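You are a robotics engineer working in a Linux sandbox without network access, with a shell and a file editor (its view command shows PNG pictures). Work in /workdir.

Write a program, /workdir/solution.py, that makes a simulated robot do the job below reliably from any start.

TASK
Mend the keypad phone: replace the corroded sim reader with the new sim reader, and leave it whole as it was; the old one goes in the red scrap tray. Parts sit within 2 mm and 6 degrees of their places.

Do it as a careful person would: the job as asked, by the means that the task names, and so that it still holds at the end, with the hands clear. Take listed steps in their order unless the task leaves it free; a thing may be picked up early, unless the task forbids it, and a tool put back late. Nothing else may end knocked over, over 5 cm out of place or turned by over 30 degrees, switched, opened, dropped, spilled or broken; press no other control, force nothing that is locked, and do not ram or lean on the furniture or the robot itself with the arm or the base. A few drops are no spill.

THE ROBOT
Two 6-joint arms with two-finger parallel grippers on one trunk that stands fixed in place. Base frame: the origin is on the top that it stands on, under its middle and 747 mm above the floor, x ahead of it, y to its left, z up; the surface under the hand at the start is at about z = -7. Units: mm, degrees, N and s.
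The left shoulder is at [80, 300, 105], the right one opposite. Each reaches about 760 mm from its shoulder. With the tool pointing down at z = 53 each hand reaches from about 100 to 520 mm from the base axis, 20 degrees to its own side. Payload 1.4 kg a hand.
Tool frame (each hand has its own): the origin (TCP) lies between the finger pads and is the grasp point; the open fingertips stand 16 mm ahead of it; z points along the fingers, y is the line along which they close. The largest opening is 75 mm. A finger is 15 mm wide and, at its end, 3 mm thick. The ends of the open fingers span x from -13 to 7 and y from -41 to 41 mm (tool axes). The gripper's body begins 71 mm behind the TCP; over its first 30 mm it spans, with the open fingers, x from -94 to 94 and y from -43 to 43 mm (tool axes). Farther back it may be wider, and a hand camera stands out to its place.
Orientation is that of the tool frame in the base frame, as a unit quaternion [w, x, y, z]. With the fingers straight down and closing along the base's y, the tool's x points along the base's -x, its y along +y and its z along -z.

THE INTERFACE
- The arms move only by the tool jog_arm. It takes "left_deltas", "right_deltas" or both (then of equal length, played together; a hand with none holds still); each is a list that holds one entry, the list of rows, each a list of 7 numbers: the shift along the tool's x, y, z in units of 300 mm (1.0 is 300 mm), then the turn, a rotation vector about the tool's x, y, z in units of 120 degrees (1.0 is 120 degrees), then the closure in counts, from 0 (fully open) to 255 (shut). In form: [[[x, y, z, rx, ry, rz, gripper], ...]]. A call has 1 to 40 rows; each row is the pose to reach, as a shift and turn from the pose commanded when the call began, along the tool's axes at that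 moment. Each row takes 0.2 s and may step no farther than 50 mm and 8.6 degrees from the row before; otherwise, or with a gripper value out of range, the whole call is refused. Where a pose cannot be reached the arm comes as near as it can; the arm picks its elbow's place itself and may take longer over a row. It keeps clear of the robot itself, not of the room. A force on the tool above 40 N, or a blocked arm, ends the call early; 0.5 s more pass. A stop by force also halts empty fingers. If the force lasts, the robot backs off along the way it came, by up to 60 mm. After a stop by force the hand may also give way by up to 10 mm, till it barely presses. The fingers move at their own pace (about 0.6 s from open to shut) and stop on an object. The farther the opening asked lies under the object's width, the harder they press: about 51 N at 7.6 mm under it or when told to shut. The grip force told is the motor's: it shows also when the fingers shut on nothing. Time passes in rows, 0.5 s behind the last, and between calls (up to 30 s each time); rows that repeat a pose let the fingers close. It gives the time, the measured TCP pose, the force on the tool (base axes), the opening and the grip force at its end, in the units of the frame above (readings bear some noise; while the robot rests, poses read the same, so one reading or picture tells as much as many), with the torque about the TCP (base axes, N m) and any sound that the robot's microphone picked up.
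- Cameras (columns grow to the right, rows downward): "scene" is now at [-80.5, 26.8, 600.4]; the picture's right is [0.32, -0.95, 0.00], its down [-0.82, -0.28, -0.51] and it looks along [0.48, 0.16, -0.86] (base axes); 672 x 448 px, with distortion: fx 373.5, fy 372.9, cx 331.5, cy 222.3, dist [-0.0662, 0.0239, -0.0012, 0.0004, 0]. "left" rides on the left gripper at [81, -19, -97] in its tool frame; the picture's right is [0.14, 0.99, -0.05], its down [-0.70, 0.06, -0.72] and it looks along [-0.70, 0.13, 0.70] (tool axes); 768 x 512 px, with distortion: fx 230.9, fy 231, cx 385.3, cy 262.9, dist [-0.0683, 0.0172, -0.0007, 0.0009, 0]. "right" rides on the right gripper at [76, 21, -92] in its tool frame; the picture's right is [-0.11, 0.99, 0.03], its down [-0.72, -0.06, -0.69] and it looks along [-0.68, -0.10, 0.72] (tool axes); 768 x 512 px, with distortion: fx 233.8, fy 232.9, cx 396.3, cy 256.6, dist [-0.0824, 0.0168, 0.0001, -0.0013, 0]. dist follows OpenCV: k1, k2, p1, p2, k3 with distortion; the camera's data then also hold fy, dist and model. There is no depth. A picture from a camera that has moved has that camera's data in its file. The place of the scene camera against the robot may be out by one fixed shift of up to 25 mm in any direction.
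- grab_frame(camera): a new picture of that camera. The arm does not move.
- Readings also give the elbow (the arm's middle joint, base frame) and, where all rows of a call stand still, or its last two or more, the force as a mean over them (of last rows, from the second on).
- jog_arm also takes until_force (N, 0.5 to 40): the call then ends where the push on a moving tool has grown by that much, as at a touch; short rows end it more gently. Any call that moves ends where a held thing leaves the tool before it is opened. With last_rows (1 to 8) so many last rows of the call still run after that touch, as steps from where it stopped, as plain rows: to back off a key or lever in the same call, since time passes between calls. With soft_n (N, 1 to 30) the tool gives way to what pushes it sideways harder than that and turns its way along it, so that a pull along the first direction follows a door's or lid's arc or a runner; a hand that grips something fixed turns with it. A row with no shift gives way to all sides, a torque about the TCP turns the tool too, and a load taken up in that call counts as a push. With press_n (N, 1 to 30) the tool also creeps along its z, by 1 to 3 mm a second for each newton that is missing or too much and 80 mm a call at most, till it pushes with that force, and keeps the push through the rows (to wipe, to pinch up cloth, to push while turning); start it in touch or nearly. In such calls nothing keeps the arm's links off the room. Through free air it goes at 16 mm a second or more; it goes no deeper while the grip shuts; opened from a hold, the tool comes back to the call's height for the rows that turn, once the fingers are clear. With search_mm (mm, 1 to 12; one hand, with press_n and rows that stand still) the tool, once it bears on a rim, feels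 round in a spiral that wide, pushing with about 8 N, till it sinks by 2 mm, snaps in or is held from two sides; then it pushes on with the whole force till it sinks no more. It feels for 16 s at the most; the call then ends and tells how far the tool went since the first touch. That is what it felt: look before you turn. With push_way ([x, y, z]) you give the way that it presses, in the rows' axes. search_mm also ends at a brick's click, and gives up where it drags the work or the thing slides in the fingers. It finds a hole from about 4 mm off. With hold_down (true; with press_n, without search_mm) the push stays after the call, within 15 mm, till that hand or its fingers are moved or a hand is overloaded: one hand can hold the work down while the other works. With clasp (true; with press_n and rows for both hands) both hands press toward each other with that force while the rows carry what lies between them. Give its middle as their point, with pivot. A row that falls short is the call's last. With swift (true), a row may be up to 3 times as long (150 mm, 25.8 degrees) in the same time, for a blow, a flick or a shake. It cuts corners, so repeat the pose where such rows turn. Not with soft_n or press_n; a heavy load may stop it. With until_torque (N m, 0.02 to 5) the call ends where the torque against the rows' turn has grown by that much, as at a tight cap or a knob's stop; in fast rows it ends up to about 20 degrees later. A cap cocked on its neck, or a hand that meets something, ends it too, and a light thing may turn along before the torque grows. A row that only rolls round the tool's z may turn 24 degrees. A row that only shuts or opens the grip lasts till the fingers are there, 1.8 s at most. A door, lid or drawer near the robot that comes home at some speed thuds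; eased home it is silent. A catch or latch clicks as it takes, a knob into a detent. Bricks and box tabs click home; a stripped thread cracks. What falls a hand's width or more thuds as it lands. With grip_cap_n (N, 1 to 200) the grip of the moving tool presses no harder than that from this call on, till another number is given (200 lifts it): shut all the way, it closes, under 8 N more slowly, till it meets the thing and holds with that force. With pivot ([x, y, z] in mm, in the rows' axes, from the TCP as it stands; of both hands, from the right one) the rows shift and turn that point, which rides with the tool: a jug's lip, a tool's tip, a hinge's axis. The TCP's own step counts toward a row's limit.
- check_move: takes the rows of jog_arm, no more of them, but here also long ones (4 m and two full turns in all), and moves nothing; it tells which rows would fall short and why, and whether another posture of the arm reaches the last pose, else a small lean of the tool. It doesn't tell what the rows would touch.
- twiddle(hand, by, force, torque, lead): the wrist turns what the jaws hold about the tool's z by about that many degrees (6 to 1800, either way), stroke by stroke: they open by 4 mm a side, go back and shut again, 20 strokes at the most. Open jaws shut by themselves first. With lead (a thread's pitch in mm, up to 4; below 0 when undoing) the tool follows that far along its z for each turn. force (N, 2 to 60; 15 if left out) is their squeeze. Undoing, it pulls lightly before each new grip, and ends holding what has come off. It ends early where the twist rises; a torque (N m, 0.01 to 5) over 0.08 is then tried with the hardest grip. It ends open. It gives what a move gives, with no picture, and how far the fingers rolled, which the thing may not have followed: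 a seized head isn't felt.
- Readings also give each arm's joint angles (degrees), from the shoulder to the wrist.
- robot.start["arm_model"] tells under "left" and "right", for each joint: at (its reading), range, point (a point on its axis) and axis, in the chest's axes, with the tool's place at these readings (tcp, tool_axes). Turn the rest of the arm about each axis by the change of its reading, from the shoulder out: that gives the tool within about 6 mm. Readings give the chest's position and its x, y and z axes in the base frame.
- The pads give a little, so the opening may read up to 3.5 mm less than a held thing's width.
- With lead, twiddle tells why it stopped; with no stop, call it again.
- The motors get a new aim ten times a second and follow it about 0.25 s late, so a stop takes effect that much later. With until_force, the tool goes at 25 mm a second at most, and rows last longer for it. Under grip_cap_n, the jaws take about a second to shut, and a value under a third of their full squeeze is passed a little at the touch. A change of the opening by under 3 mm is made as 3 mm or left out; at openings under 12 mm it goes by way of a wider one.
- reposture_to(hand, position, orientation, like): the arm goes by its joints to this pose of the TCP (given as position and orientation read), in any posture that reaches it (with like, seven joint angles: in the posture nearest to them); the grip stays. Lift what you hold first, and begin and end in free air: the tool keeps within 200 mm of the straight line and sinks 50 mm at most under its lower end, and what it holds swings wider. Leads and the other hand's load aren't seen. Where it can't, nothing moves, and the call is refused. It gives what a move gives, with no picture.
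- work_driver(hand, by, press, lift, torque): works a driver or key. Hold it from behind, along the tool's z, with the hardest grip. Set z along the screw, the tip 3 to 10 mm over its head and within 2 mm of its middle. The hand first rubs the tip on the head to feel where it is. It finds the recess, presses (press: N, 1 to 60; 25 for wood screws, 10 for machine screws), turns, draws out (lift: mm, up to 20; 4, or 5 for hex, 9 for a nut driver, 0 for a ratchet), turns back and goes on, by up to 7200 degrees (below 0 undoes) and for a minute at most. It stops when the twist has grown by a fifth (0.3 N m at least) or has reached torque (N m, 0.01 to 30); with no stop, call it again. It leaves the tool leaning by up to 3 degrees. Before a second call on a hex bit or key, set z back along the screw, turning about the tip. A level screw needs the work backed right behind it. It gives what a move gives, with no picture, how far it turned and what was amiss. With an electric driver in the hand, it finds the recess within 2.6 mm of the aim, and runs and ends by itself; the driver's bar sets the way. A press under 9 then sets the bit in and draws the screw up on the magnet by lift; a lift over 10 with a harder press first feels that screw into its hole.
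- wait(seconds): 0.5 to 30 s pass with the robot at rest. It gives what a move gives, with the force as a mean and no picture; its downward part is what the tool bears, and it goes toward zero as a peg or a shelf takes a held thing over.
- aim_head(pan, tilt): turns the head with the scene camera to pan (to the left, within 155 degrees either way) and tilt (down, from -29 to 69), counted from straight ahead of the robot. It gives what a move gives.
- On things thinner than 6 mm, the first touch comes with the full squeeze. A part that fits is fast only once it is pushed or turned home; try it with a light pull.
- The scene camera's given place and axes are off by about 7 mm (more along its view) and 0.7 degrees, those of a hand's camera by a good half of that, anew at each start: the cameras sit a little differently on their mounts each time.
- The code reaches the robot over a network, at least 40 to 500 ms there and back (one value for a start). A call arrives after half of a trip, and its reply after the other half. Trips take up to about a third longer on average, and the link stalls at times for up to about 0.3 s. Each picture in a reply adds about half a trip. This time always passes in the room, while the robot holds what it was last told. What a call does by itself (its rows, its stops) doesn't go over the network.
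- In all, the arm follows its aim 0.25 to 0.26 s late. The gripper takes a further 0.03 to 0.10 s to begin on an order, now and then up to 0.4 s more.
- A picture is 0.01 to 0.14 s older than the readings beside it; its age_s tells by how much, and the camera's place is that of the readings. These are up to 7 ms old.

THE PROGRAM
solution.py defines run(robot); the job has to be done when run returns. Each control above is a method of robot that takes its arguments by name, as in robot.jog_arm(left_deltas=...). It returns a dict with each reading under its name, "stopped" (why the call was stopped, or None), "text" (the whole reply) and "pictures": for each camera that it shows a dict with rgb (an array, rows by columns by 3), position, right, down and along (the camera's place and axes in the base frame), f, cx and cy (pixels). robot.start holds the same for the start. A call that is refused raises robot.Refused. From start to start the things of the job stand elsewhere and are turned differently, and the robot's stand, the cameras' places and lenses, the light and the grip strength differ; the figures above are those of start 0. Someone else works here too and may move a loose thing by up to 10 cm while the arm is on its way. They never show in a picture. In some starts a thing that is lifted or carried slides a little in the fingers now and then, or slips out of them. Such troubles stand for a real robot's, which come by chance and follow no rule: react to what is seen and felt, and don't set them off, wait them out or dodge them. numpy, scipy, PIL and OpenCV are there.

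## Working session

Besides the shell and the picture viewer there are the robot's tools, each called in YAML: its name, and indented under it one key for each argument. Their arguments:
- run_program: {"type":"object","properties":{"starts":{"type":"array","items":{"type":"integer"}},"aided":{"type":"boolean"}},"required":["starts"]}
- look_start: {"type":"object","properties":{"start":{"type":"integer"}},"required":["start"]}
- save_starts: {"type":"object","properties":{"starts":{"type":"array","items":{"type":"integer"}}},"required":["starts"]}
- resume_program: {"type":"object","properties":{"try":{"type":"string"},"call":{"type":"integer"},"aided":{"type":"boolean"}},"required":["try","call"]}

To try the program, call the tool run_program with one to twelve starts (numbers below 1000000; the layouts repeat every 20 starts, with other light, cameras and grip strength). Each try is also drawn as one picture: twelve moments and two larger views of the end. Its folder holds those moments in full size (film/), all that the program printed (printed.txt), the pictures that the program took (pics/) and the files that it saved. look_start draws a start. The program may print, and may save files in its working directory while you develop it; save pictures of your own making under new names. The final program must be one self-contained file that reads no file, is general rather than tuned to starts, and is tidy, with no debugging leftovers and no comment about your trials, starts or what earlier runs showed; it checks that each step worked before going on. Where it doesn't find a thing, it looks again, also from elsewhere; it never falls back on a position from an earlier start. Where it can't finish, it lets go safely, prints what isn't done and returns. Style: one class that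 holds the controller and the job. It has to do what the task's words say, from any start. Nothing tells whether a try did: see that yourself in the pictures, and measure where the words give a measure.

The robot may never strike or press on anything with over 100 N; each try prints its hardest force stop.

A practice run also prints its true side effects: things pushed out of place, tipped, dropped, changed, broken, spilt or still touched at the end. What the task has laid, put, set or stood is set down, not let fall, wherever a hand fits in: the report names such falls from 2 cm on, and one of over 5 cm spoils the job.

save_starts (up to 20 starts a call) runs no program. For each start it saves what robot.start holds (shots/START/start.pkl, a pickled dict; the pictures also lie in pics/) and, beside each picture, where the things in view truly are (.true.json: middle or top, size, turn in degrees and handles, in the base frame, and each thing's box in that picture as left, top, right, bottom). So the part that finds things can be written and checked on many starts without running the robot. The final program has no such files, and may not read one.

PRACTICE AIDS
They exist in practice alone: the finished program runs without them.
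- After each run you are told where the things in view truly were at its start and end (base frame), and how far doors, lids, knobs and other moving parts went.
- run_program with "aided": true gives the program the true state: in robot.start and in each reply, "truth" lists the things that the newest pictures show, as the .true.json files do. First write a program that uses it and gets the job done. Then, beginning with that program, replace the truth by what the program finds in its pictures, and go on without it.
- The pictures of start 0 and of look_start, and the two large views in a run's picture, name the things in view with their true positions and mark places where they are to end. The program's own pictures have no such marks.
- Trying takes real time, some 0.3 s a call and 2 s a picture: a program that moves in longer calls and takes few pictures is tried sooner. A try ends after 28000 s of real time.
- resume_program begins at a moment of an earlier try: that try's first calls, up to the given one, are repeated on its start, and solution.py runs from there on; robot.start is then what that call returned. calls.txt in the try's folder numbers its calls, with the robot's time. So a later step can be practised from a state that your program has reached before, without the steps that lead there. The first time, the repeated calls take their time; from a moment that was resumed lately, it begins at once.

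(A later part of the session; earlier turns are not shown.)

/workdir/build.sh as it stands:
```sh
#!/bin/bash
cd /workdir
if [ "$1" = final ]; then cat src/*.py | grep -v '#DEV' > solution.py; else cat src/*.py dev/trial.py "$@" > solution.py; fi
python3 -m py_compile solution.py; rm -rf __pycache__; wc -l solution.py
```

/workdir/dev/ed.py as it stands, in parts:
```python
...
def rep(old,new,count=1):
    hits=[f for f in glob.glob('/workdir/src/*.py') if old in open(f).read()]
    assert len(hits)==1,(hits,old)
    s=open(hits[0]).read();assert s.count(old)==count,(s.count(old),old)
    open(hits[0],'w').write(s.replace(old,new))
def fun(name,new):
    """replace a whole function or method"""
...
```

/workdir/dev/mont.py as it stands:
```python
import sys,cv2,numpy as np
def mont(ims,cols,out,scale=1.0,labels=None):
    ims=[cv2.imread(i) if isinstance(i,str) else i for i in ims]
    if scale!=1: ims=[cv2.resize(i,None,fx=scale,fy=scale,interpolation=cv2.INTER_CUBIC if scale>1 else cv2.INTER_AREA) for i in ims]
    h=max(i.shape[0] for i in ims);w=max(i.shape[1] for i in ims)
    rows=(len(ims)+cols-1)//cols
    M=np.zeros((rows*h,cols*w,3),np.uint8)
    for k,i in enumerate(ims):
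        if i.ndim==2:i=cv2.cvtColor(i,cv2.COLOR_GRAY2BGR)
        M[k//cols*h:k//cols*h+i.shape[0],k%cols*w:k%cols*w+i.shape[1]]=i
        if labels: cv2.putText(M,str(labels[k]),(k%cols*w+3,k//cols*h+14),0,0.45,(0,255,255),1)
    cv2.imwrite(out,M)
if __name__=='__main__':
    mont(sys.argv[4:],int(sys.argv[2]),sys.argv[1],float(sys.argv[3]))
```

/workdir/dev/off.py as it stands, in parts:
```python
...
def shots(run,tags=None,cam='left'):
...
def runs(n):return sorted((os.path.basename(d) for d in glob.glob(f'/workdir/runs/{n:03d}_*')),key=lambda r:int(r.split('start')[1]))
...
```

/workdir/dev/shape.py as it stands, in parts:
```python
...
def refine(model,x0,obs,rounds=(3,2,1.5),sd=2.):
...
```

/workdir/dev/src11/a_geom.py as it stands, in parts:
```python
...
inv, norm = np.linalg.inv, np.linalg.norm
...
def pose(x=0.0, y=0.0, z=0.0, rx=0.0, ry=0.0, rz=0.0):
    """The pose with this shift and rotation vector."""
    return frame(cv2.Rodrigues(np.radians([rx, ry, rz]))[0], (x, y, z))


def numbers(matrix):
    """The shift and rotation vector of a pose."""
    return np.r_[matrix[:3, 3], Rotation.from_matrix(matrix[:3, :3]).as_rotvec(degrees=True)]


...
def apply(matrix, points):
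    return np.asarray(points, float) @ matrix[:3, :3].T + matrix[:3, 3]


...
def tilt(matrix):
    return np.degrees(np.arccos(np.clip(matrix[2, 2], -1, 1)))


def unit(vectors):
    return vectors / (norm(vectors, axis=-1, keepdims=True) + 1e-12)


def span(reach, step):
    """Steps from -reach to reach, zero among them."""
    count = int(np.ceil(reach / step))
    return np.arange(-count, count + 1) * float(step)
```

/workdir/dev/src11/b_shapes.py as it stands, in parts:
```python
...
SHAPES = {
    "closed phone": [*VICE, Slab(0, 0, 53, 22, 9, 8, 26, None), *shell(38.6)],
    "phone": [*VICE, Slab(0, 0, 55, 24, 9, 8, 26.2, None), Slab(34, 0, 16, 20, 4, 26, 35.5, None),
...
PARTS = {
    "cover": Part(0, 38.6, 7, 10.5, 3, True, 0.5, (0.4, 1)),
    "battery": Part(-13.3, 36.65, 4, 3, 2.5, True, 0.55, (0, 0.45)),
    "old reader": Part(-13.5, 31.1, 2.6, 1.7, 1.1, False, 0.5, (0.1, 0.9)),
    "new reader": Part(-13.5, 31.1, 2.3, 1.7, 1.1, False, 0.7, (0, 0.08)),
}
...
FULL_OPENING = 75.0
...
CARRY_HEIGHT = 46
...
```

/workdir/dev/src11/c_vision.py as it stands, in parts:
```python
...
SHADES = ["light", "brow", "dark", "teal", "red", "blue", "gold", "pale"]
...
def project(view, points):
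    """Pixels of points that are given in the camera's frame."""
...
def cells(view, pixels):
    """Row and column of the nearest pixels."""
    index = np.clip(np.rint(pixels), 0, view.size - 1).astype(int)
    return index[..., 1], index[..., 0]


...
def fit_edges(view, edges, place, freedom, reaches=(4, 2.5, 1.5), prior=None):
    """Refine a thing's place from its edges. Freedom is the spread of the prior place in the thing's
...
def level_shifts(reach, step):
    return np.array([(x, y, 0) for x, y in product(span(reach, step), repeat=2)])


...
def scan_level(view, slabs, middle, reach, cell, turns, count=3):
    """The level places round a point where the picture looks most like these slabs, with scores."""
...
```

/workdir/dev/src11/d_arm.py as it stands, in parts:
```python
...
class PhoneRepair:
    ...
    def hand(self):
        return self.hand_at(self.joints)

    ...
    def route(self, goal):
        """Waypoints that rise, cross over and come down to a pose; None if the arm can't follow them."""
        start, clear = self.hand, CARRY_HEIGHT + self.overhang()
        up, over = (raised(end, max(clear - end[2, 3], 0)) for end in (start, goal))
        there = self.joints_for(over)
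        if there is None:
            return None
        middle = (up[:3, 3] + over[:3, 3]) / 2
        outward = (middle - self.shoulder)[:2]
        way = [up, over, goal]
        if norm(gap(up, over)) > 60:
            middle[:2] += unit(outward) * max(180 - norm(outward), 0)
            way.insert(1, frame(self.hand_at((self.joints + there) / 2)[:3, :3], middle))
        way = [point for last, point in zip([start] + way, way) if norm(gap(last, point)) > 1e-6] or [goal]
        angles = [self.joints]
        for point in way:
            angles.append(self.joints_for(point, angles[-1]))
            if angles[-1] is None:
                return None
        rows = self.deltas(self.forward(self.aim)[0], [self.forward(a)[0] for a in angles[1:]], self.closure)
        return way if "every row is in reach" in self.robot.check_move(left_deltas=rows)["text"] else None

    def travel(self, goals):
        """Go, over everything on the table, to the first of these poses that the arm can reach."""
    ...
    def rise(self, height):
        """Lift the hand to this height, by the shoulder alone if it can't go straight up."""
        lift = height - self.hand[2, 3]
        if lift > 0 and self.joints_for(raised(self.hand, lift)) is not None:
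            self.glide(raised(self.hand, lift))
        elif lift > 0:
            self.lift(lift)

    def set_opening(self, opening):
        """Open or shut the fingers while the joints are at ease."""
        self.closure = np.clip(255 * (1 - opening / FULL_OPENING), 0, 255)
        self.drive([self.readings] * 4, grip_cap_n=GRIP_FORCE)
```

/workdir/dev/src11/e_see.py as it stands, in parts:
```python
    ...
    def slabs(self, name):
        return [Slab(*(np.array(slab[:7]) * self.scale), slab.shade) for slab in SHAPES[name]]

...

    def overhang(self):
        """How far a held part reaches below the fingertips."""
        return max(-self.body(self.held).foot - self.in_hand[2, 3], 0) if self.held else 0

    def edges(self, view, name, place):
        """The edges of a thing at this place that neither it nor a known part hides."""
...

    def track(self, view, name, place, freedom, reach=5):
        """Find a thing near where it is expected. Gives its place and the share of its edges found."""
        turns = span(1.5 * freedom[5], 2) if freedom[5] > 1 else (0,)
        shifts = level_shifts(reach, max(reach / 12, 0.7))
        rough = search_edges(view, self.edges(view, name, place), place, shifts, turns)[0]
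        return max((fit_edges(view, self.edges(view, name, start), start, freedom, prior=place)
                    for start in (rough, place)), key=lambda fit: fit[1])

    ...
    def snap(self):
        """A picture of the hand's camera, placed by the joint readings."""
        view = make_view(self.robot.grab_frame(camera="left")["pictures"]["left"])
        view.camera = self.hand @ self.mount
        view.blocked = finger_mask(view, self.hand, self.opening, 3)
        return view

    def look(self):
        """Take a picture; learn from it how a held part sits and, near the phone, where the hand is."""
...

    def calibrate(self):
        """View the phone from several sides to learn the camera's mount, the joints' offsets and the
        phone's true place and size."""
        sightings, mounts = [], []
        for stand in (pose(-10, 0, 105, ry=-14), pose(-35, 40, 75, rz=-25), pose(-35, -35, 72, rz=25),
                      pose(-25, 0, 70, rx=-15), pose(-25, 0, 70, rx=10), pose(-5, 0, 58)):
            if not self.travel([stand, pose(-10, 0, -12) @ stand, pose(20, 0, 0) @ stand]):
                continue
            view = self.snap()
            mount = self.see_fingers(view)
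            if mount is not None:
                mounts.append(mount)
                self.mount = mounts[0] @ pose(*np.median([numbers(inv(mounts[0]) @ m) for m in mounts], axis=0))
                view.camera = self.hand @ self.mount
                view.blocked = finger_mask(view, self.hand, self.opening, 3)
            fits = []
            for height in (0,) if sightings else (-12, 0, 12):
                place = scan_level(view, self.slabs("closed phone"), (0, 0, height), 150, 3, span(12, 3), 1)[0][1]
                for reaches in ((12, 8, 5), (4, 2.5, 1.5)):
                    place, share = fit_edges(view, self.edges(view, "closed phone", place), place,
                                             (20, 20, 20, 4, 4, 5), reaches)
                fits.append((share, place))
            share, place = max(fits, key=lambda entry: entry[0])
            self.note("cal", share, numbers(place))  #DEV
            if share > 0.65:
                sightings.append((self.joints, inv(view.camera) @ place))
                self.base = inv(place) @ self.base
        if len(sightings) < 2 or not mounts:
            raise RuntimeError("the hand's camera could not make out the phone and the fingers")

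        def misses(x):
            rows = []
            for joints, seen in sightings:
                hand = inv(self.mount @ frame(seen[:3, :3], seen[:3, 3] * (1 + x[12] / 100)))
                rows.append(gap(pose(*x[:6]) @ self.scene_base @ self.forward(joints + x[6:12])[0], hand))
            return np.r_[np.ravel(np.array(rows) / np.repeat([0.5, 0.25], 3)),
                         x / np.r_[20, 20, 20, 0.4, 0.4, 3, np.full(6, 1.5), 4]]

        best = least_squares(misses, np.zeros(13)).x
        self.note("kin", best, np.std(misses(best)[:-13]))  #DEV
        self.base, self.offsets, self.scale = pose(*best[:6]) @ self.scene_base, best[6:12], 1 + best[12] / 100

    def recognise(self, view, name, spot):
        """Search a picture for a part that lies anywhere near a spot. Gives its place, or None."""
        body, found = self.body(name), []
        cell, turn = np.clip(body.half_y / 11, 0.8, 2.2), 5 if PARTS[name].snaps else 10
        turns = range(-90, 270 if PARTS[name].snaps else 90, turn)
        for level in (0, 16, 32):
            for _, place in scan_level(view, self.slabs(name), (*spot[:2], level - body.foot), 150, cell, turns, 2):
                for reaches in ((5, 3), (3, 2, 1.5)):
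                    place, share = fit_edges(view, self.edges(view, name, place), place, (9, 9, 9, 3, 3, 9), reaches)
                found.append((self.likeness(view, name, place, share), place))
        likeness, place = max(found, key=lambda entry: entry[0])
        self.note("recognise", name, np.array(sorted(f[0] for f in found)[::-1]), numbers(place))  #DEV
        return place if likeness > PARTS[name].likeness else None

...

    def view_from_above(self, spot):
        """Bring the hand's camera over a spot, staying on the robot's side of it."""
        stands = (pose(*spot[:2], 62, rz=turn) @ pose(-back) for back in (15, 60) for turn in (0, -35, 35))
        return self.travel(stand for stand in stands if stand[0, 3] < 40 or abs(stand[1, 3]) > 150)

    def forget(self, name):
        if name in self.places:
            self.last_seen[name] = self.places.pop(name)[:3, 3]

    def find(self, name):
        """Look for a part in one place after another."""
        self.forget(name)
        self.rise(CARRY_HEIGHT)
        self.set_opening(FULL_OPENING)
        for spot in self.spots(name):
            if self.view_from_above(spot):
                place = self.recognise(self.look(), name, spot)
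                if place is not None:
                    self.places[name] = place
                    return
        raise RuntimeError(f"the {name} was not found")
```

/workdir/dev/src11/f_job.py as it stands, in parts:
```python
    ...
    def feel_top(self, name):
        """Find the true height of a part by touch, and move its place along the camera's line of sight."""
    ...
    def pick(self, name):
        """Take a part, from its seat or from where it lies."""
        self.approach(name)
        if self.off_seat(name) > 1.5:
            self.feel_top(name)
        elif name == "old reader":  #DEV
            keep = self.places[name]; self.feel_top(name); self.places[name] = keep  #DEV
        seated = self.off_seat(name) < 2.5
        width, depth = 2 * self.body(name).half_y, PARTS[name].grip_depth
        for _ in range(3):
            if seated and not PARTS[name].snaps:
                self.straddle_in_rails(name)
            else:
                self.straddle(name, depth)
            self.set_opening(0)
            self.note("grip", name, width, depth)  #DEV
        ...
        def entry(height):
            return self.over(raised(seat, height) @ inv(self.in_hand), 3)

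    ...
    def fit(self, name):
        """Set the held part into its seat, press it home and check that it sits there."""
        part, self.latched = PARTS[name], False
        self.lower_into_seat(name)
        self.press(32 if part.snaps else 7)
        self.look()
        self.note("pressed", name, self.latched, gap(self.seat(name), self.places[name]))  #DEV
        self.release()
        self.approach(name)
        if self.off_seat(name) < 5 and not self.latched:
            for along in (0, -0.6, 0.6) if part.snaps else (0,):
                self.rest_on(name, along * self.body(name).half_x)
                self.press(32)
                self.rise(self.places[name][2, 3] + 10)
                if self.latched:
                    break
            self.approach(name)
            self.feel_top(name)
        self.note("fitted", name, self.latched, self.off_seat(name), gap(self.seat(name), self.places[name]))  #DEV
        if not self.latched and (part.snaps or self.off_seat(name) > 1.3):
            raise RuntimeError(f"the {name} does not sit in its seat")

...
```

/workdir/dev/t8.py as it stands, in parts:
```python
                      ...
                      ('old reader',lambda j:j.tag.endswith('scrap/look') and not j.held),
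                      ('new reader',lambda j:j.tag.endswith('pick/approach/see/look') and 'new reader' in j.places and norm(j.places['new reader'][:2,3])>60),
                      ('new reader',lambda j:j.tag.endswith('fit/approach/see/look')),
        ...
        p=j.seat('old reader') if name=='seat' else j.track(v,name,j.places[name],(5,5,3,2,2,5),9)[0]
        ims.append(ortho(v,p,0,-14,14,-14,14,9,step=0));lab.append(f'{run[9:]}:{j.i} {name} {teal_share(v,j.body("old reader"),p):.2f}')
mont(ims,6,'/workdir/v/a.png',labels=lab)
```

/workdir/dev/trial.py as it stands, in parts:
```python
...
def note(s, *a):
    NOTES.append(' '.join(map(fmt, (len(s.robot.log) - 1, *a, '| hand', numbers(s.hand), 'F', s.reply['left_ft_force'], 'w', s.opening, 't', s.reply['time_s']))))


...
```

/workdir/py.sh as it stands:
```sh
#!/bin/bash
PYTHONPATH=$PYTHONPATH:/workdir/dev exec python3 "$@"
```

View /workdir/v/a.png

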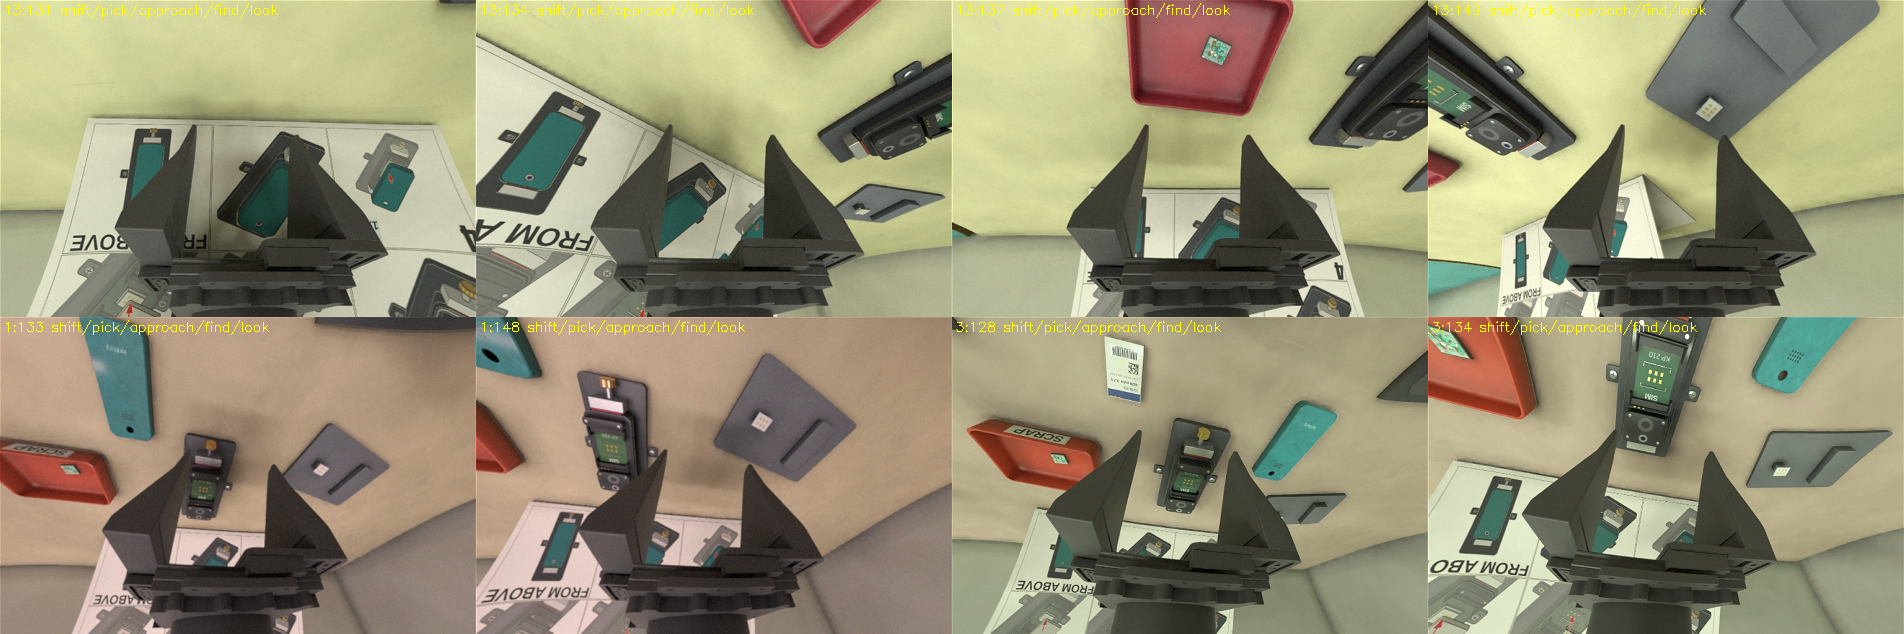

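```bash
cd /workdir && cat dev/ed.py && cat > /tmp/e1.py <<'E'
from ed import *
fun('teal_share','''def green_share(view, slab, place):
    """How much of a slab's top looks green or teal. Fingers that show in the picture tell what grey is."""
    face = level_shifts(0.8, 0.1) * (slab.half_x, slab.half_y, 0) + (slab.x, slab.y, slab.top)
    redness = view.layers[SHADES.index("red")]
    grey = np.median(redness[view.blocked > 0]) if view.blocked.any() else 0
    return np.mean(redness[cells(view, project(view, apply(inv(view.camera) @ place, face)))] < grey - 0.17)
''')
E
./py.sh /tmp/e1.py && sed -i 's/teal_share/green_share/g' src/*.py dev/t8.py && grep -n "teal" src/*.py && ./py.sh - <<'E'
exec(open('/workdir/dev/t8.py').read())
for k in range(0,36,6):print(lab[k:k+6])
E
```

```text
import glob
def rep(old,new,count=1):
    hits=[f for f in glob.glob('/workdir/src/*.py') if old in open(f).read()]
    assert len(hits)==1,(hits,old)
    s=open(hits[0]).read();assert s.count(old)==count,(s.count(old),old)
    open(hits[0],'w').write(s.replace(old,new))
def fun(name,new):
    """replace a whole function or method"""
    import re
    for f in glob.glob('/workdir/src/*.py'):
        s=open(f).read();m=re.search(r'^( *)def '+name+r'\(',s,re.M)
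        if m:
            ind=len(m.group(1));e=re.compile(r'\n+(?= {0,%d}[^ \n])'%ind).search(s,m.end());e=e.start() if e else len(s.rstrip('\n'))
            new=new.strip('\n')
            open(f,'w').write(s[:m.start()]+new+s[e:] if new else s[:m.start()]+s[e:].lstrip('\n'));return
    raise KeyError(name)
src/b_shapes.py:23:    return [Slab(0, 0, 55.2, 24.25, 9, z - 12.4, z - 0.8, "teal"), Slab(0, 0, 55.2, 24.25, 9, z - 0.7, z - 0.7, "brow"),
src/b_shapes.py:49:# are the same end for end); the share of its edges that must show, and of its top that is teal.
src/b_shapes.py:50:Part = namedtuple("Part", "seat_x seat_z grip_depth pocket rest snaps likeness teal")
src/c_vision.py:4:SHADES = ["light", "brow", "dark", "teal", "red", "blue", "gold", "pale"]
src/c_vision.py:178:    """How much of a slab's top looks green or teal. Fingers that show in the picture tell what grey is."""
src/e_see.py:91:                teal = green_share(view, self.body("cover"), place @ self.seat("cover"))
src/e_see.py:92:                self.note("phone?", score, share, bare, teal, numbers(place))  #DEV
src/e_see.py:93:                if score > 0.3 and bare > 0.3 and teal > 0.7:
src/e_see.py:169:        edges, (least, most) = self.edges(view, name, place), PARTS[name].teal
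['0:86 old reader 0.61', '0:124 old reader 0.62', '0:133 new reader 0.00', '0:168 new reader 0.00', '0:110 seat 0.90', '']
['1:90 old reader 0.64', '1:128 old reader 0.61', '1:152 new reader 0.00', '1:200 new reader 0.00', '1:115 seat 0.91', '1:133 seat 0.44']
['3:89 old reader 0.62', '3:123 old reader 0.61', '3:138 new reader 0.00', '3:172 new reader 0.00', '3:111 seat 0.87', '3:128 seat 0.62']
['6:84 old reader 0.58', '6:126 old reader 0.61', '6:148 new reader 0.00', '6:187 new reader 0.00', '6:110 seat 0.87', '6:132 seat 0.65']
['9:100 old reader 0.67', '9:143 old reader 0.67', '9:153 new reader 0.00', '9:195 new reader 0.00', '9:131 seat 0.82', '']
['13:82 old reader 0.66', '13:125 old reader 0.67', '13:153 new reader 0.00', '13:191 new reader 0.00', '13:110 seat 0.89', '13:143 seat 0.79']
```

```bash
cd /workdir && cat > dev/t12.py <<'E'
from off import *
for run in runs(int(sys.argv[1])):
    J=shots(run,'calibrate');mount=shots(run,'approach')[0].mount
    for k,j in enumerate(J):
        j.mount=mount;view=j.snap();out=[]
        rough=scan_level(view, j.slabs("closed phone"), (0, 0, 0), 150, 3, span(12, 3), 1)[0][1]
        for fr,rs in (((20,20,20,4,4,5),((12, 8, 5), (4, 2.5, 1.5))),((20,20,20,1,1,5),((12, 8, 5), (4, 2.5, 1.5))),((20,20,20,1,1,5),((7, 5), (4, 2.5, 1.5))),((20,20,20,.5,.5,5),((7, 5), (4, 2.5, 1.5)))):
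            place=rough
            for reaches in rs:
                place, share = fit_edges(view, j.edges(view, "closed phone", place), place,fr, reaches)
            out.append(np.r_[share,numbers(place)[[0,3]]])
        print(run,j.i,*out)
E
./py.sh dev/t12.py 11
```

```text
011_start0 11 [0.86 4.6  0.55] [0.86 4.6  0.55] [0.86 4.6  0.55] [0.86 4.6  0.55]
011_start0 14 [ 0.83 -2.79 -0.35] [ 0.65 -2.89 -2.55] [ 0.65 -2.88 -2.46] [ 0.64 -2.93 -1.96]
011_start0 17 [0.55 1.71 6.57] [0.55 1.68 6.31] [0.55 1.66 6.33] [0.79 1.64 0.02]
011_start0 20 [0.82 0.81 0.59] [0.82 0.81 0.58] [0.82 0.81 0.59] [0.83 0.82 0.58]
011_start0 23 [ 0.89 -0.53 -0.1 ] [ 0.89 -0.53 -0.1 ] [ 0.89 -0.53 -0.1 ] [ 0.89 -0.53 -0.1 ]
011_start0 26 [ 0.93 -0.58 -0.19] [ 0.93 -0.58 -0.19] [ 0.93 -0.58 -0.19] [ 0.93 -0.58 -0.19]
011_start1 11 [ 0.86 10.26 -0.74] [ 0.86 10.26 -0.74] [ 0.86 10.26 -0.74] [ 0.85 10.25 -0.68]
011_start1 14 [ 0.79 -2.71 -0.85] [ 0.8  -2.72 -0.94] [ 0.81 -2.71 -0.94] [ 0.67 -2.85 -2.75]
011_start1 17 [ 0.78 -0.11  0.32] [ 0.79 -0.11  0.33] [ 0.79 -0.11  0.33] [ 0.79 -0.11  0.34]
011_start1 20 [ 0.78 -0.07  0.66] [ 0.77 -0.07  0.66] [ 0.77 -0.07  0.65] [ 0.77 -0.08  0.65]
011_start1 23 [ 0.75 -0.8  -0.27] [ 0.77 -0.8  -0.27] [ 0.77 -0.8  -0.27] [ 0.76 -0.8  -0.26]
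011_start1 26 [ 0.85 -1.32 -0.14] [ 0.85 -1.32 -0.14] [ 0.85 -1.32 -0.14] [ 0.85 -1.32 -0.14]
011_start3 11 [ 0.82  8.39 -1.61] [ 0.82  8.38 -1.6 ] [ 0.82  8.38 -1.61] [ 0.84  8.32 -1.52]
011_start3 14 [0.85 1.31 0.15] [0.78 1.19 0.05] [0.78 1.19 0.07] [0.78 1.2  0.06]
011_start3 17 [ 0.55 -0.47  5.84] [ 0.53 -0.31  6.36] [ 0.82 -0.18  0.27] [ 0.82 -0.18  0.28]
011_start3 20 [ 0.83 -1.7   0.09] [ 0.83 -1.7   0.1 ] [ 0.83 -1.7   0.09] [ 0.83 -1.7   0.1 ]
011_start3 23 [0.91 1.   0.43] [0.91 1.   0.43] [0.91 1.01 0.43] [0.91 1.01 0.42]
011_start3 26 [ 0.89  0.4  -0.34] [ 0.89  0.4  -0.34] [ 0.65  2.76 -0.57] [ 0.54  4.5  -0.28]
011_start6 11 [ 0.87  0.69 -1.17] [ 0.87  0.69 -1.17] [ 0.87  0.69 -1.17] [ 0.87  0.67 -1.17]
011_start6 14 [ 0.8  -1.34 -0.62] [ 0.8  -1.34 -0.62] [ 0.8  -1.34 -0.62] [ 0.8  -1.34 -0.62]
011_start6 17 [ 0.8  -0.88 -0.32] [ 0.8  -0.88 -0.31] [ 0.8  -0.88 -0.31] [ 0.8  -0.88 -0.31]
011_start6 20 [0.84 2.96 0.75] [0.85 2.96 0.76] [0.85 2.96 0.75] [0.84 2.96 0.75]
011_start6 23 [ 0.87 -4.64 -0.34] [ 0.87 -4.64 -0.34] [ 0.87 -4.63 -0.34] [ 0.87 -4.63 -0.34]
011_start6 26 [ 0.44 13.48 -0.08] [ 0.44 13.41 -0.08] [ 0.43 15.04 -0.12] [ 0.43 15.03 -0.13]
011_start9 11 [ 0.92 -4.14  1.4 ] [ 0.92 -4.14  1.41] [ 0.92 -4.14  1.41] [ 0.92 -4.14  1.4 ]
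011_start9 14 [ 0.84 -1.31  0.39] [ 0.84 -1.29  0.33] [ 0.84 -1.3   0.35] [ 0.76 -1.22 -0.2 ]
011_start9 17 [0.54 0.53 7.46] [0.54 0.55 7.37] [0.53 0.55 7.38] [ 0.81  0.58 -0.07]
011_start9 20 [ 0.91 -1.7  -0.03] [ 0.91 -1.7  -0.03] [ 0.91 -1.7  -0.03] [ 0.91 -1.7  -0.03]
011_start9 23 [ 0.91  2.12 -0.07] [ 0.91  2.13 -0.07] [ 0.71  3.92 -0.54] [ 0.71  3.93 -0.53]
011_start13 11 [  0.7  -10.22   0.56] [  0.69 -10.23   0.58] [ 0.53 -5.09  0.48] [ 0.52 -5.04  0.49]
011_start13 14 [ 0.82 -2.17  0.02] [ 0.83 -2.23 -0.12] [ 0.76 -2.26 -0.06] [ 0.76 -2.26 -0.07]
011_start13 17 [0.53 0.94 5.91] [0.76 1.41 0.12] [0.77 1.41 0.12] [0.76 1.42 0.12]
011_start13 20 [ 0.82 -0.47  0.09] [ 0.82 -0.47  0.09] [ 0.82 -0.47  0.09] [ 0.82 -0.47  0.09]
011_start13 23 [0.92 1.36 0.25] [0.92 1.37 0.26] [0.92 1.36 0.26] [0.92 1.36 0.25]
011_start13 26 [ 0.9   0.42 -0.47] [ 0.9   0.42 -0.47] [ 0.9   0.42 -0.47] [ 0.9   0.42 -0.47]
```

```bash
cd /workdir && cat > /tmp/e2.py <<'E'
from ed import *
rep('''            fits = []
            for height in (0,) if sightings else (-12, 0, 12):
                place = scan_level(view, self.slabs("closed phone"), (0, 0, height), 150, 3, span(12, 3), 1)[0][1]
                for reaches in ((12, 8, 5), (4, 2.5, 1.5)):
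                    place, share = fit_edges(view, self.edges(view, "closed phone", place), place,
                                             (20, 20, 20, 4, 4, 5), reaches)
                fits.append((share, place))
            share, place = max(fits, key=lambda entry: entry[0])
''','''            place, share = self.see_closed_phone(view)
''')
rep('''    def calibrate(self):
''','''    def see_closed_phone(self, view):
        """Fit the closed phone to a picture from many rough places. Gives its place and share."""
        starts = [scan_level(view, self.slabs("closed phone"), (0, 0, height), 150, 3, span(12, 3), 1)[0][1]
                  for height in (-12, 0, 12)] + [np.eye(4)]
        for reaches in ((12, 7), (4,)):
            place, share = max((self.refine(view, "closed phone", start, (20, 20, 20, 0.7, 0.7, 5), reach)
                                for start in starts for reach in reaches), key=lambda fit: fit[1])
            starts = [place @ pose(x, rx=roll) for x in (0, -3, 3) for roll in (0, -2.5, 2.5)]
        return place, share

    def calibrate(self):
''')
rep('''    def track(self''','''    def refine(self, view, name, place, freedom, reach):
        """Fit a thing from a rough place, so many pixels off. Gives its place and the share of its edges found."""
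        for reaches in ((reach, 0.6 * reach), (3.5, 2.2, 1.5)):
            place, share = fit_edges(view, self.edges(view, name, place), place, freedom, reaches)
        return place, share

    def track(self''')
rep('''"""Find a thing near where it is expected. Gives its place and the share of its edges found."""''','''"""Find a thing near where it is expected. Gives its place and share."""''')
rep('least_squares(misses, np.zeros(13)).x','least_squares(misses, np.zeros(13), loss="soft_l1", f_scale=2).x')
fun('recognise','''    def recognise(self, view, name):
        """Search a whole picture of the hand's camera for a part. Gives its likeness and place."""
        body, found = self.body(name), []
        cell, turn = np.clip(body.half_y / 11, 0.8, 2.2), 5 if PARTS[name].snaps else 10
        turns = range(-90, 270 if PARTS[name].snaps else 90, turn)
        for level in (0, 16, 32):
            middle = (*apply(self.hand, (30, 0, -60))[:2], level - body.foot)
            for _, start in scan_level(view, self.slabs(name), middle, 170, cell, turns):
                place, share = self.refine(view, name, start, (9, 9, 9, 3, 3, 9), 5)
                found.append((self.likeness(view, name, place, share), place))
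        self.note("recognise", name, np.array(sorted(f[0] for f in found)[::-1]), numbers(max(found, key=lambda entry: entry[0] - tilt(entry[1]) / 200)[1]))  #DEV
        return max(found, key=lambda entry: entry[0] - tilt(entry[1]) / 200)
''')
fun('spots','')
fun('view_from_above','''    def view_from_above(self, spot, limit):
        """Point the hand's camera at a spot, from no farther than this limit beyond the phone's middle."""
        stands = []
        for turn, least in product((0, -35, 35, -60, 60), (15, 60)):
            back = max((spot[0] - limit) / np.cos(np.radians(turn)), least)
            stands.append(pose(*spot[:2], 62, rz=turn) @ pose(-back, ry=max((15 - back) / 4, -28)))
        return self.travel(stands)
''')
fun('find','''    def find(self, name):
        """Look for a part where it was last, or across the phone from the tray, and then ever farther
        from there. The hand keeps to the robot's side of the phone, as the leaflet stands behind it."""
        self.forget(name)
        first = self.last_seen[name] if name in self.last_seen else -self.tray[:3, 3]
        grid = sorted(product(range(-210, 150, 85), range(-300, 350, 150)), key=lambda spot: norm(spot - first[:2]))
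        for spot, limit in [(first, max(first[0] - 15, 20))] + [(spot, 20) for spot in grid]:
            for _ in range(2):
                if not self.view_from_above(spot, limit):
                    break
                self.set_opening(FULL_OPENING)
                likeness, place = self.recognise(self.look(), name)
                if likeness > PARTS[name].likeness:
                    self.places[name] = place
                    return
                if likeness < 0.75 * PARTS[name].likeness:
                    break
                spot, limit = place[:3, 3], max(place[0, 3] - 60, 20)
        raise RuntimeError(f"the {name} was not found")
''')
rep('snaps likeness teal")','snaps likeness green")')
rep('of its top that is teal.','of its top that is green.')
rep('PARTS[name].teal','PARTS[name].green')
rep('0.5, (0.1, 0.9)','0.6, (0.3, 0.85)')
rep('0.7, (0, 0.08)','0.7, (0, 0.1)')
fun('overhang','''    def overhang(self):
        """How far leaning fingers, and a part in them, reach below the middle between the fingertips."""
        lean = norm(self.hand[2, :2]) * (self.opening / 2 + 8)
        return lean + (max(-self.body(self.held).foot - self.in_hand[2, 3], 0) if self.held else 0)
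''')
rep('''            middle[:2] += unit(outward) * max(180 - norm(outward), 0)
''','''            middle += (*unit(outward) * max(180 - norm(outward), 0), 0 if self.held else 20)
''')
rep('''        self.rise(CARRY_HEIGHT)
        self.recognise(self.look(), name, self.places[name][:3, 3])  #DEV
''','''        self.rise(CARRY_HEIGHT + 25)
        self.recognise(self.look(), name)  #DEV
''')
rep('''            for along in (0, -0.6, 0.6) if part.snaps else (0,):''','''            for along in (0, -0.6, 0.6) if part.snaps else ():''')
rep('''        elif name == "old reader":  #DEV
            keep = self.places[name]; self.feel_top(name); self.places[name] = keep  #DEV
''','')
E
./py.sh /tmp/e2.py && cat > dev/t12.py <<'E'
from off import *
for run in runs(int(sys.argv[1])):
    J=shots(run,'calibrate');mount=shots(run,'approach')[0].mount;out=[]
    for k,j in enumerate(J):
        j.mount=mount;view=j.snap();t=time.time();place,share=j.see_closed_phone(view)
        out.append(np.r_[share,numbers(place)[[0,3]]])
    print(run,*out,round(time.time()-t,1))
    for j in shots(run,'find/look')+[j for j in shots(run,'scrap/look') if not j.held]:
        out=[]
        for name in PARTS:
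            k=dict(j.places);j.places.pop(name,None);t=time.time();l,p=j.recognise(j.look(),name);j.places=k
            out.append(f"{name[:3]} {l:.2f} {np.round(p[:3,3]).astype(int)} d={norm((p-k[name])[:3,3]) if name in k else -1:.0f} t={tilt(p):.0f}")
        print('  ',j.i,np.round(j.hand[:3,3]).astype(int),' | '.join(out),round(time.time()-t,1))
E
./py.sh dev/t12.py 11
```

```text
011_start0 [0.85 4.59 0.55] [ 0.76 -2.84 -0.38] [ 0.79  1.64 -0.01] [0.83 0.81 0.59] [ 0.89 -0.52 -0.1 ] [ 0.93 -0.58 -0.19] 0.7
   129 [-49 133  62] cov 0.00 [-90 161  41] d=260 t=1 | bat 0.51 [ 27 -11   4] d=238 t=5 | old 0.00 [-39 131  21] d=309 t=1 | new 0.99 [-38 131  19] d=-1 t=1 1.4
   124 [   5 -177   46] cov 0.78 [-116  -95    9] d=2 t=1 | bat 0.42 [  27 -218    3] d=325 t=2 | old 1.00 [   5 -175    6] d=1 t=1 | new 0.37 [ -6 -33  11] d=-1 t=7 1.3
011_start1 [ 0.87 10.26 -0.74] [ 0.73 -2.62 -0.63] [ 0.79 -0.12  0.34] [ 0.78 -0.07  0.65] [ 0.85 -0.79 -0.26] [ 0.85 -1.32 -0.14] 0.7
   133 [-92  20  62] cov 0.81 [-120  -95   12] d=2 t=0 | bat 0.51 [ -27 -135   48] d=236 t=7 | old 0.80 [19 -5  8] d=186 t=7 | new 0.68 [-77 154  22] d=-1 t=2 1.3
   136 [-90 -20  62] cov 0.76 [-119  -95   11] d=3 t=0 | bat 0.43 [ -9 -11  26] d=224 t=2 | old 0.96 [  -3 -186   15] d=13 t=1 | new 0.61 [-78 150  24] d=-1 t=2 1.3
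   139 [-95 -70  61] cov 0.85 [-119  -96   10] d=2 t=2 | bat 0.83 [-229  -21   -1] d=8 t=4 | old 0.74 [-208  -22   14] d=272 t=4 | new 0.48 [41  2  7] d=-1 t=6 1.3
   142 [ -4 -48  62] cov 0.30 [ 6 13  7] d=167 t=12 | bat 0.46 [-25  11  -3] d=210 t=3 | old 1.00 [   5 -189    8] d=3 t=1 | new 0.39 [-58 -12  38] d=-1 t=4 1.4
   145 [-127   88   63] cov 0.79 [-119  -93   12] d=5 t=0 | bat 0.77 [-228  -22    1] d=7 t=8 | old 0.00 [-222   78    0] d=351 t=1 | new 0.35 [-73 -18   7] d=-1 t=11 1.4
   148 [-39 106  62] cov 0.00 [-99 180  26] d=278 t=1 | bat 0.55 [-67  12  16] d=169 t=3 | old 0.00 [-76 157  26] d=357 t=1 | new 1.00 [-75 158  24] d=-1 t=1 1.4
   128 [   7 -194   47] cov 0.84 [-120  -94    9] d=3 t=0 | bat 0.42 [   3 -237   33] d=317 t=2 | old 1.00 [   3 -191    5] d=1 t=3 | new 0.36 [  5 -39  15] d=-1 t=4 1.3
011_start3 [ 0.83  8.35 -1.61] [0.78 1.19 0.08] [ 0.82 -0.18  0.27] [ 0.83 -1.7   0.1 ] [0.92 1.03 0.46] [ 0.89  0.4  -0.34] 0.7
   128 [-91 -19  60] cov 0.78 [-84 110  12] d=4 t=0 | bat 0.93 [-117  -87    3] d=4 t=1 | old 0.96 [   7 -174    9] d=3 t=1 | new 0.54 [ -34 -170   16] d=-1 t=7 1.3
   131 [-61   7  59] cov 0.83 [-83 110  11] d=3 t=0 | bat 0.82 [-116  -87   -1] d=7 t=4 | old 0.97 [   3 -167   14] d=11 t=1 | new 0.48 [-43  -9  -4] d=-1 t=2 1.5
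   134 [27 18 64] cov 0.79 [-83 110  10] d=3 t=1 | bat 0.42 [  19 -141   32] d=151 t=5 | old 0.71 [-33  -5  47] d=179 t=14 | new 0.87 [ 55 184  20] d=-1 t=1 1.7
   123 [   9 -177   49] cov 0.00 [  -5 -181   28] d=304 t=1 | bat 0.82 [-118  -84   -1] d=7 t=3 | old 0.99 [  10 -176    7] d=2 t=1 | new 0.34 [-12 -28   8] d=-1 t=2 1.5
011_start6 [ 0.87  0.7  -1.17] [ 0.8  -1.34 -0.62] [ 0.8  -0.88 -0.32] [0.85 2.96 0.75] [ 0.87 -4.64 -0.34] [ 0.79  1.74 -0.11] 0.9
   132 [-88 -21  62] cov 0.88 [-130  -94   13] d=2 t=1 | bat 0.74 [-106 -179    0] d=7 t=1 | old 1.00 [   1 -176   11] d=7 t=0 | new 0.47 [-48   9  12] d=-1 t=5 1.7
   140 [-45  -5  61] cov 0.00 [-2 -6 39] d=159 t=1 | bat 0.53 [ -11 -130   45] d=117 t=10 | old 1.00 [   3 -172    9] d=7 t=1 | new 0.96 [ -5 181  22] d=-1 t=1 1.7
   144 [-15 189  60] cov 0.00 [-36 220  45] d=330 t=1 | bat 0.36 [ 10 172  17] d=368 t=6 | old 0.00 [-44 249  37] d=430 t=0 | new 0.95 [ -5 188  20] d=-1 t=2 1.7
   126 [   2 -173   44] cov 0.00 [  -1 -196   13] d=165 t=1 | bat 0.42 [ -10 -158   17] d=103 t=6 | old 0.97 [   5 -177    5] d=1 t=1 | new 0.34 [  0 -28   7] d=-1 t=2 1.6
011_start9 [ 0.92 -4.14  1.4 ] [ 0.77 -1.34  0.37] [ 0.82  0.57 -0.09] [ 0.91 -1.69 -0.03] [ 0.91  2.12 -0.1 ] 0.8
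   149 [-117  159   61] cov 0.80 [ 56 125   6] d=8 t=1 | bat 0.82 [-165   49   -1] d=7 t=6 | old 0.00 [-102  159   21] d=361 t=1 | new 1.00 [-101  159   20] d=-1 t=3 1.6
   143 [  16 -194   42] cov 0.00 [ -63 -204   28] d=345 t=0 | bat 0.39 [ -11 -225    1] d=317 t=6 | old 1.00 [  13 -187    8] d=3 t=1 | new 0.30 [  44 -232    8] d=-1 t=5 1.6
011_start13 [  0.85 -14.55   0.43] [ 0.76 -2.27 -0.05] [0.77 1.41 0.12] [ 0.83 -0.47  0.1 ] [0.92 1.36 0.25] [ 0.9   0.42 -0.47] 0.8
   131 [ 178 -166   65] cov 0.28 [ 271 -260   16] d=419 t=11 | bat 0.27 [ 211 -220   30] d=336 t=9 | old 0.53 [ 229 -255   25] d=241 t=0 | new 0.24 [ 338 -163   34] d=-1 t=3 1.5
   134 [ 137 -156   60] cov 0.32 [273 -92  52] d=454 t=3 | bat 0.46 [ 44 -10  31] d=169 t=2 | old 0.00 [ 18 -24   4] d=154 t=0 | new 0.39 [61 28 -2] d=-1 t=1 1.5
   137 [  49 -188   63] cov 0.00 [ -29 -179   44] d=145 t=1 | bat 0.36 [ 42 -46  35] d=152 t=2 | old 1.00 [   3 -177    7] d=2 t=0 | new 0.25 [  33 -228   11] d=-1 t=3 1.5
   140 [ -40 -164   60] cov 0.00 [-145 -256   13] d=4 t=2 | bat 0.83 [-97 -93   4] d=3 t=2 | old 1.00 [   2 -178    8] d=1 t=1 | new 0.47 [-56   8  11] d=-1 t=10 1.5
   143 [ 0 -9 61] cov 0.00 [-26 -10  32] d=277 t=1 | bat 0.42 [  -2 -146   32] d=113 t=6 | old 1.00 [   1 -174    8] d=4 t=1 | new 0.40 [-63  -8  38] d=-1 t=2 1.6
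   146 [-123 -320   62] cov 0.83 [-147 -256   16] d=2 t=1 | bat 0.78 [-115 -159    6] d=67 t=1 | old 0.00 [-196 -283   42] d=227 t=1 | new 0.37 [-125 -173   13] d=-1 t=4 1.4
   149 [ 94 161  62] cov 0.00 [104 188  17] d=512 t=1 | bat 0.50 [36  1 13] d=165 t=3 | old 0.00 [79 27 -1] d=219 t=3 | new 0.99 [113 192  21] d=-1 t=2 1.3
   226 [-114  -93   62] cov 0.97 [-145 -257   14] d=3 t=1 | bat 0.89 [-114 -162    6] d=-1 t=2 | old 0.00 [-142 -159   36] d=148 t=1 | new 0.49 [ -41 -188   17] d=191 t=8 1.4
   125 [  -1 -172   43] cov 0.00 [ -66 -195   29] d=104 t=0 | bat 0.45 [  -4 -158    5] d=115 t=5 | old 0.97 [   1 -178    7] d=1 t=1 | new 0.35 [-23 -35  15] d=-1 t=5 1.3
```

```bash
cd /workdir && cat > /tmp/e3.py <<'E'
from ed import *
rep('True, 0.5, (0.4, 1)','True, 0.62, (0.4, 1)')
rep('True, 0.55, (0, 0.45)','True, 0.66, (0, 0.45)')
rep('False, 0.6, (0.3, 0.85)','False, 0.86, (0.3, 0.85)')
rep('False, 0.7, (0, 0.1)','False, 0.74, (0, 0.1)')
rep('''        if likeness > PARTS[name].likeness:
            self.places[name] = place
        return likeness > PARTS[name].likeness
''','''        confirmed = likeness > 0.8 * PARTS[name].likeness
        if confirmed:
            self.places[name] = place
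        return confirmed
''')
rep('0.75 * PARTS[name].likeness','0.8 * PARTS[name].likeness')
E
./py.sh /tmp/e3.py && ./build.sh
```

```text
1316 solution.py
```

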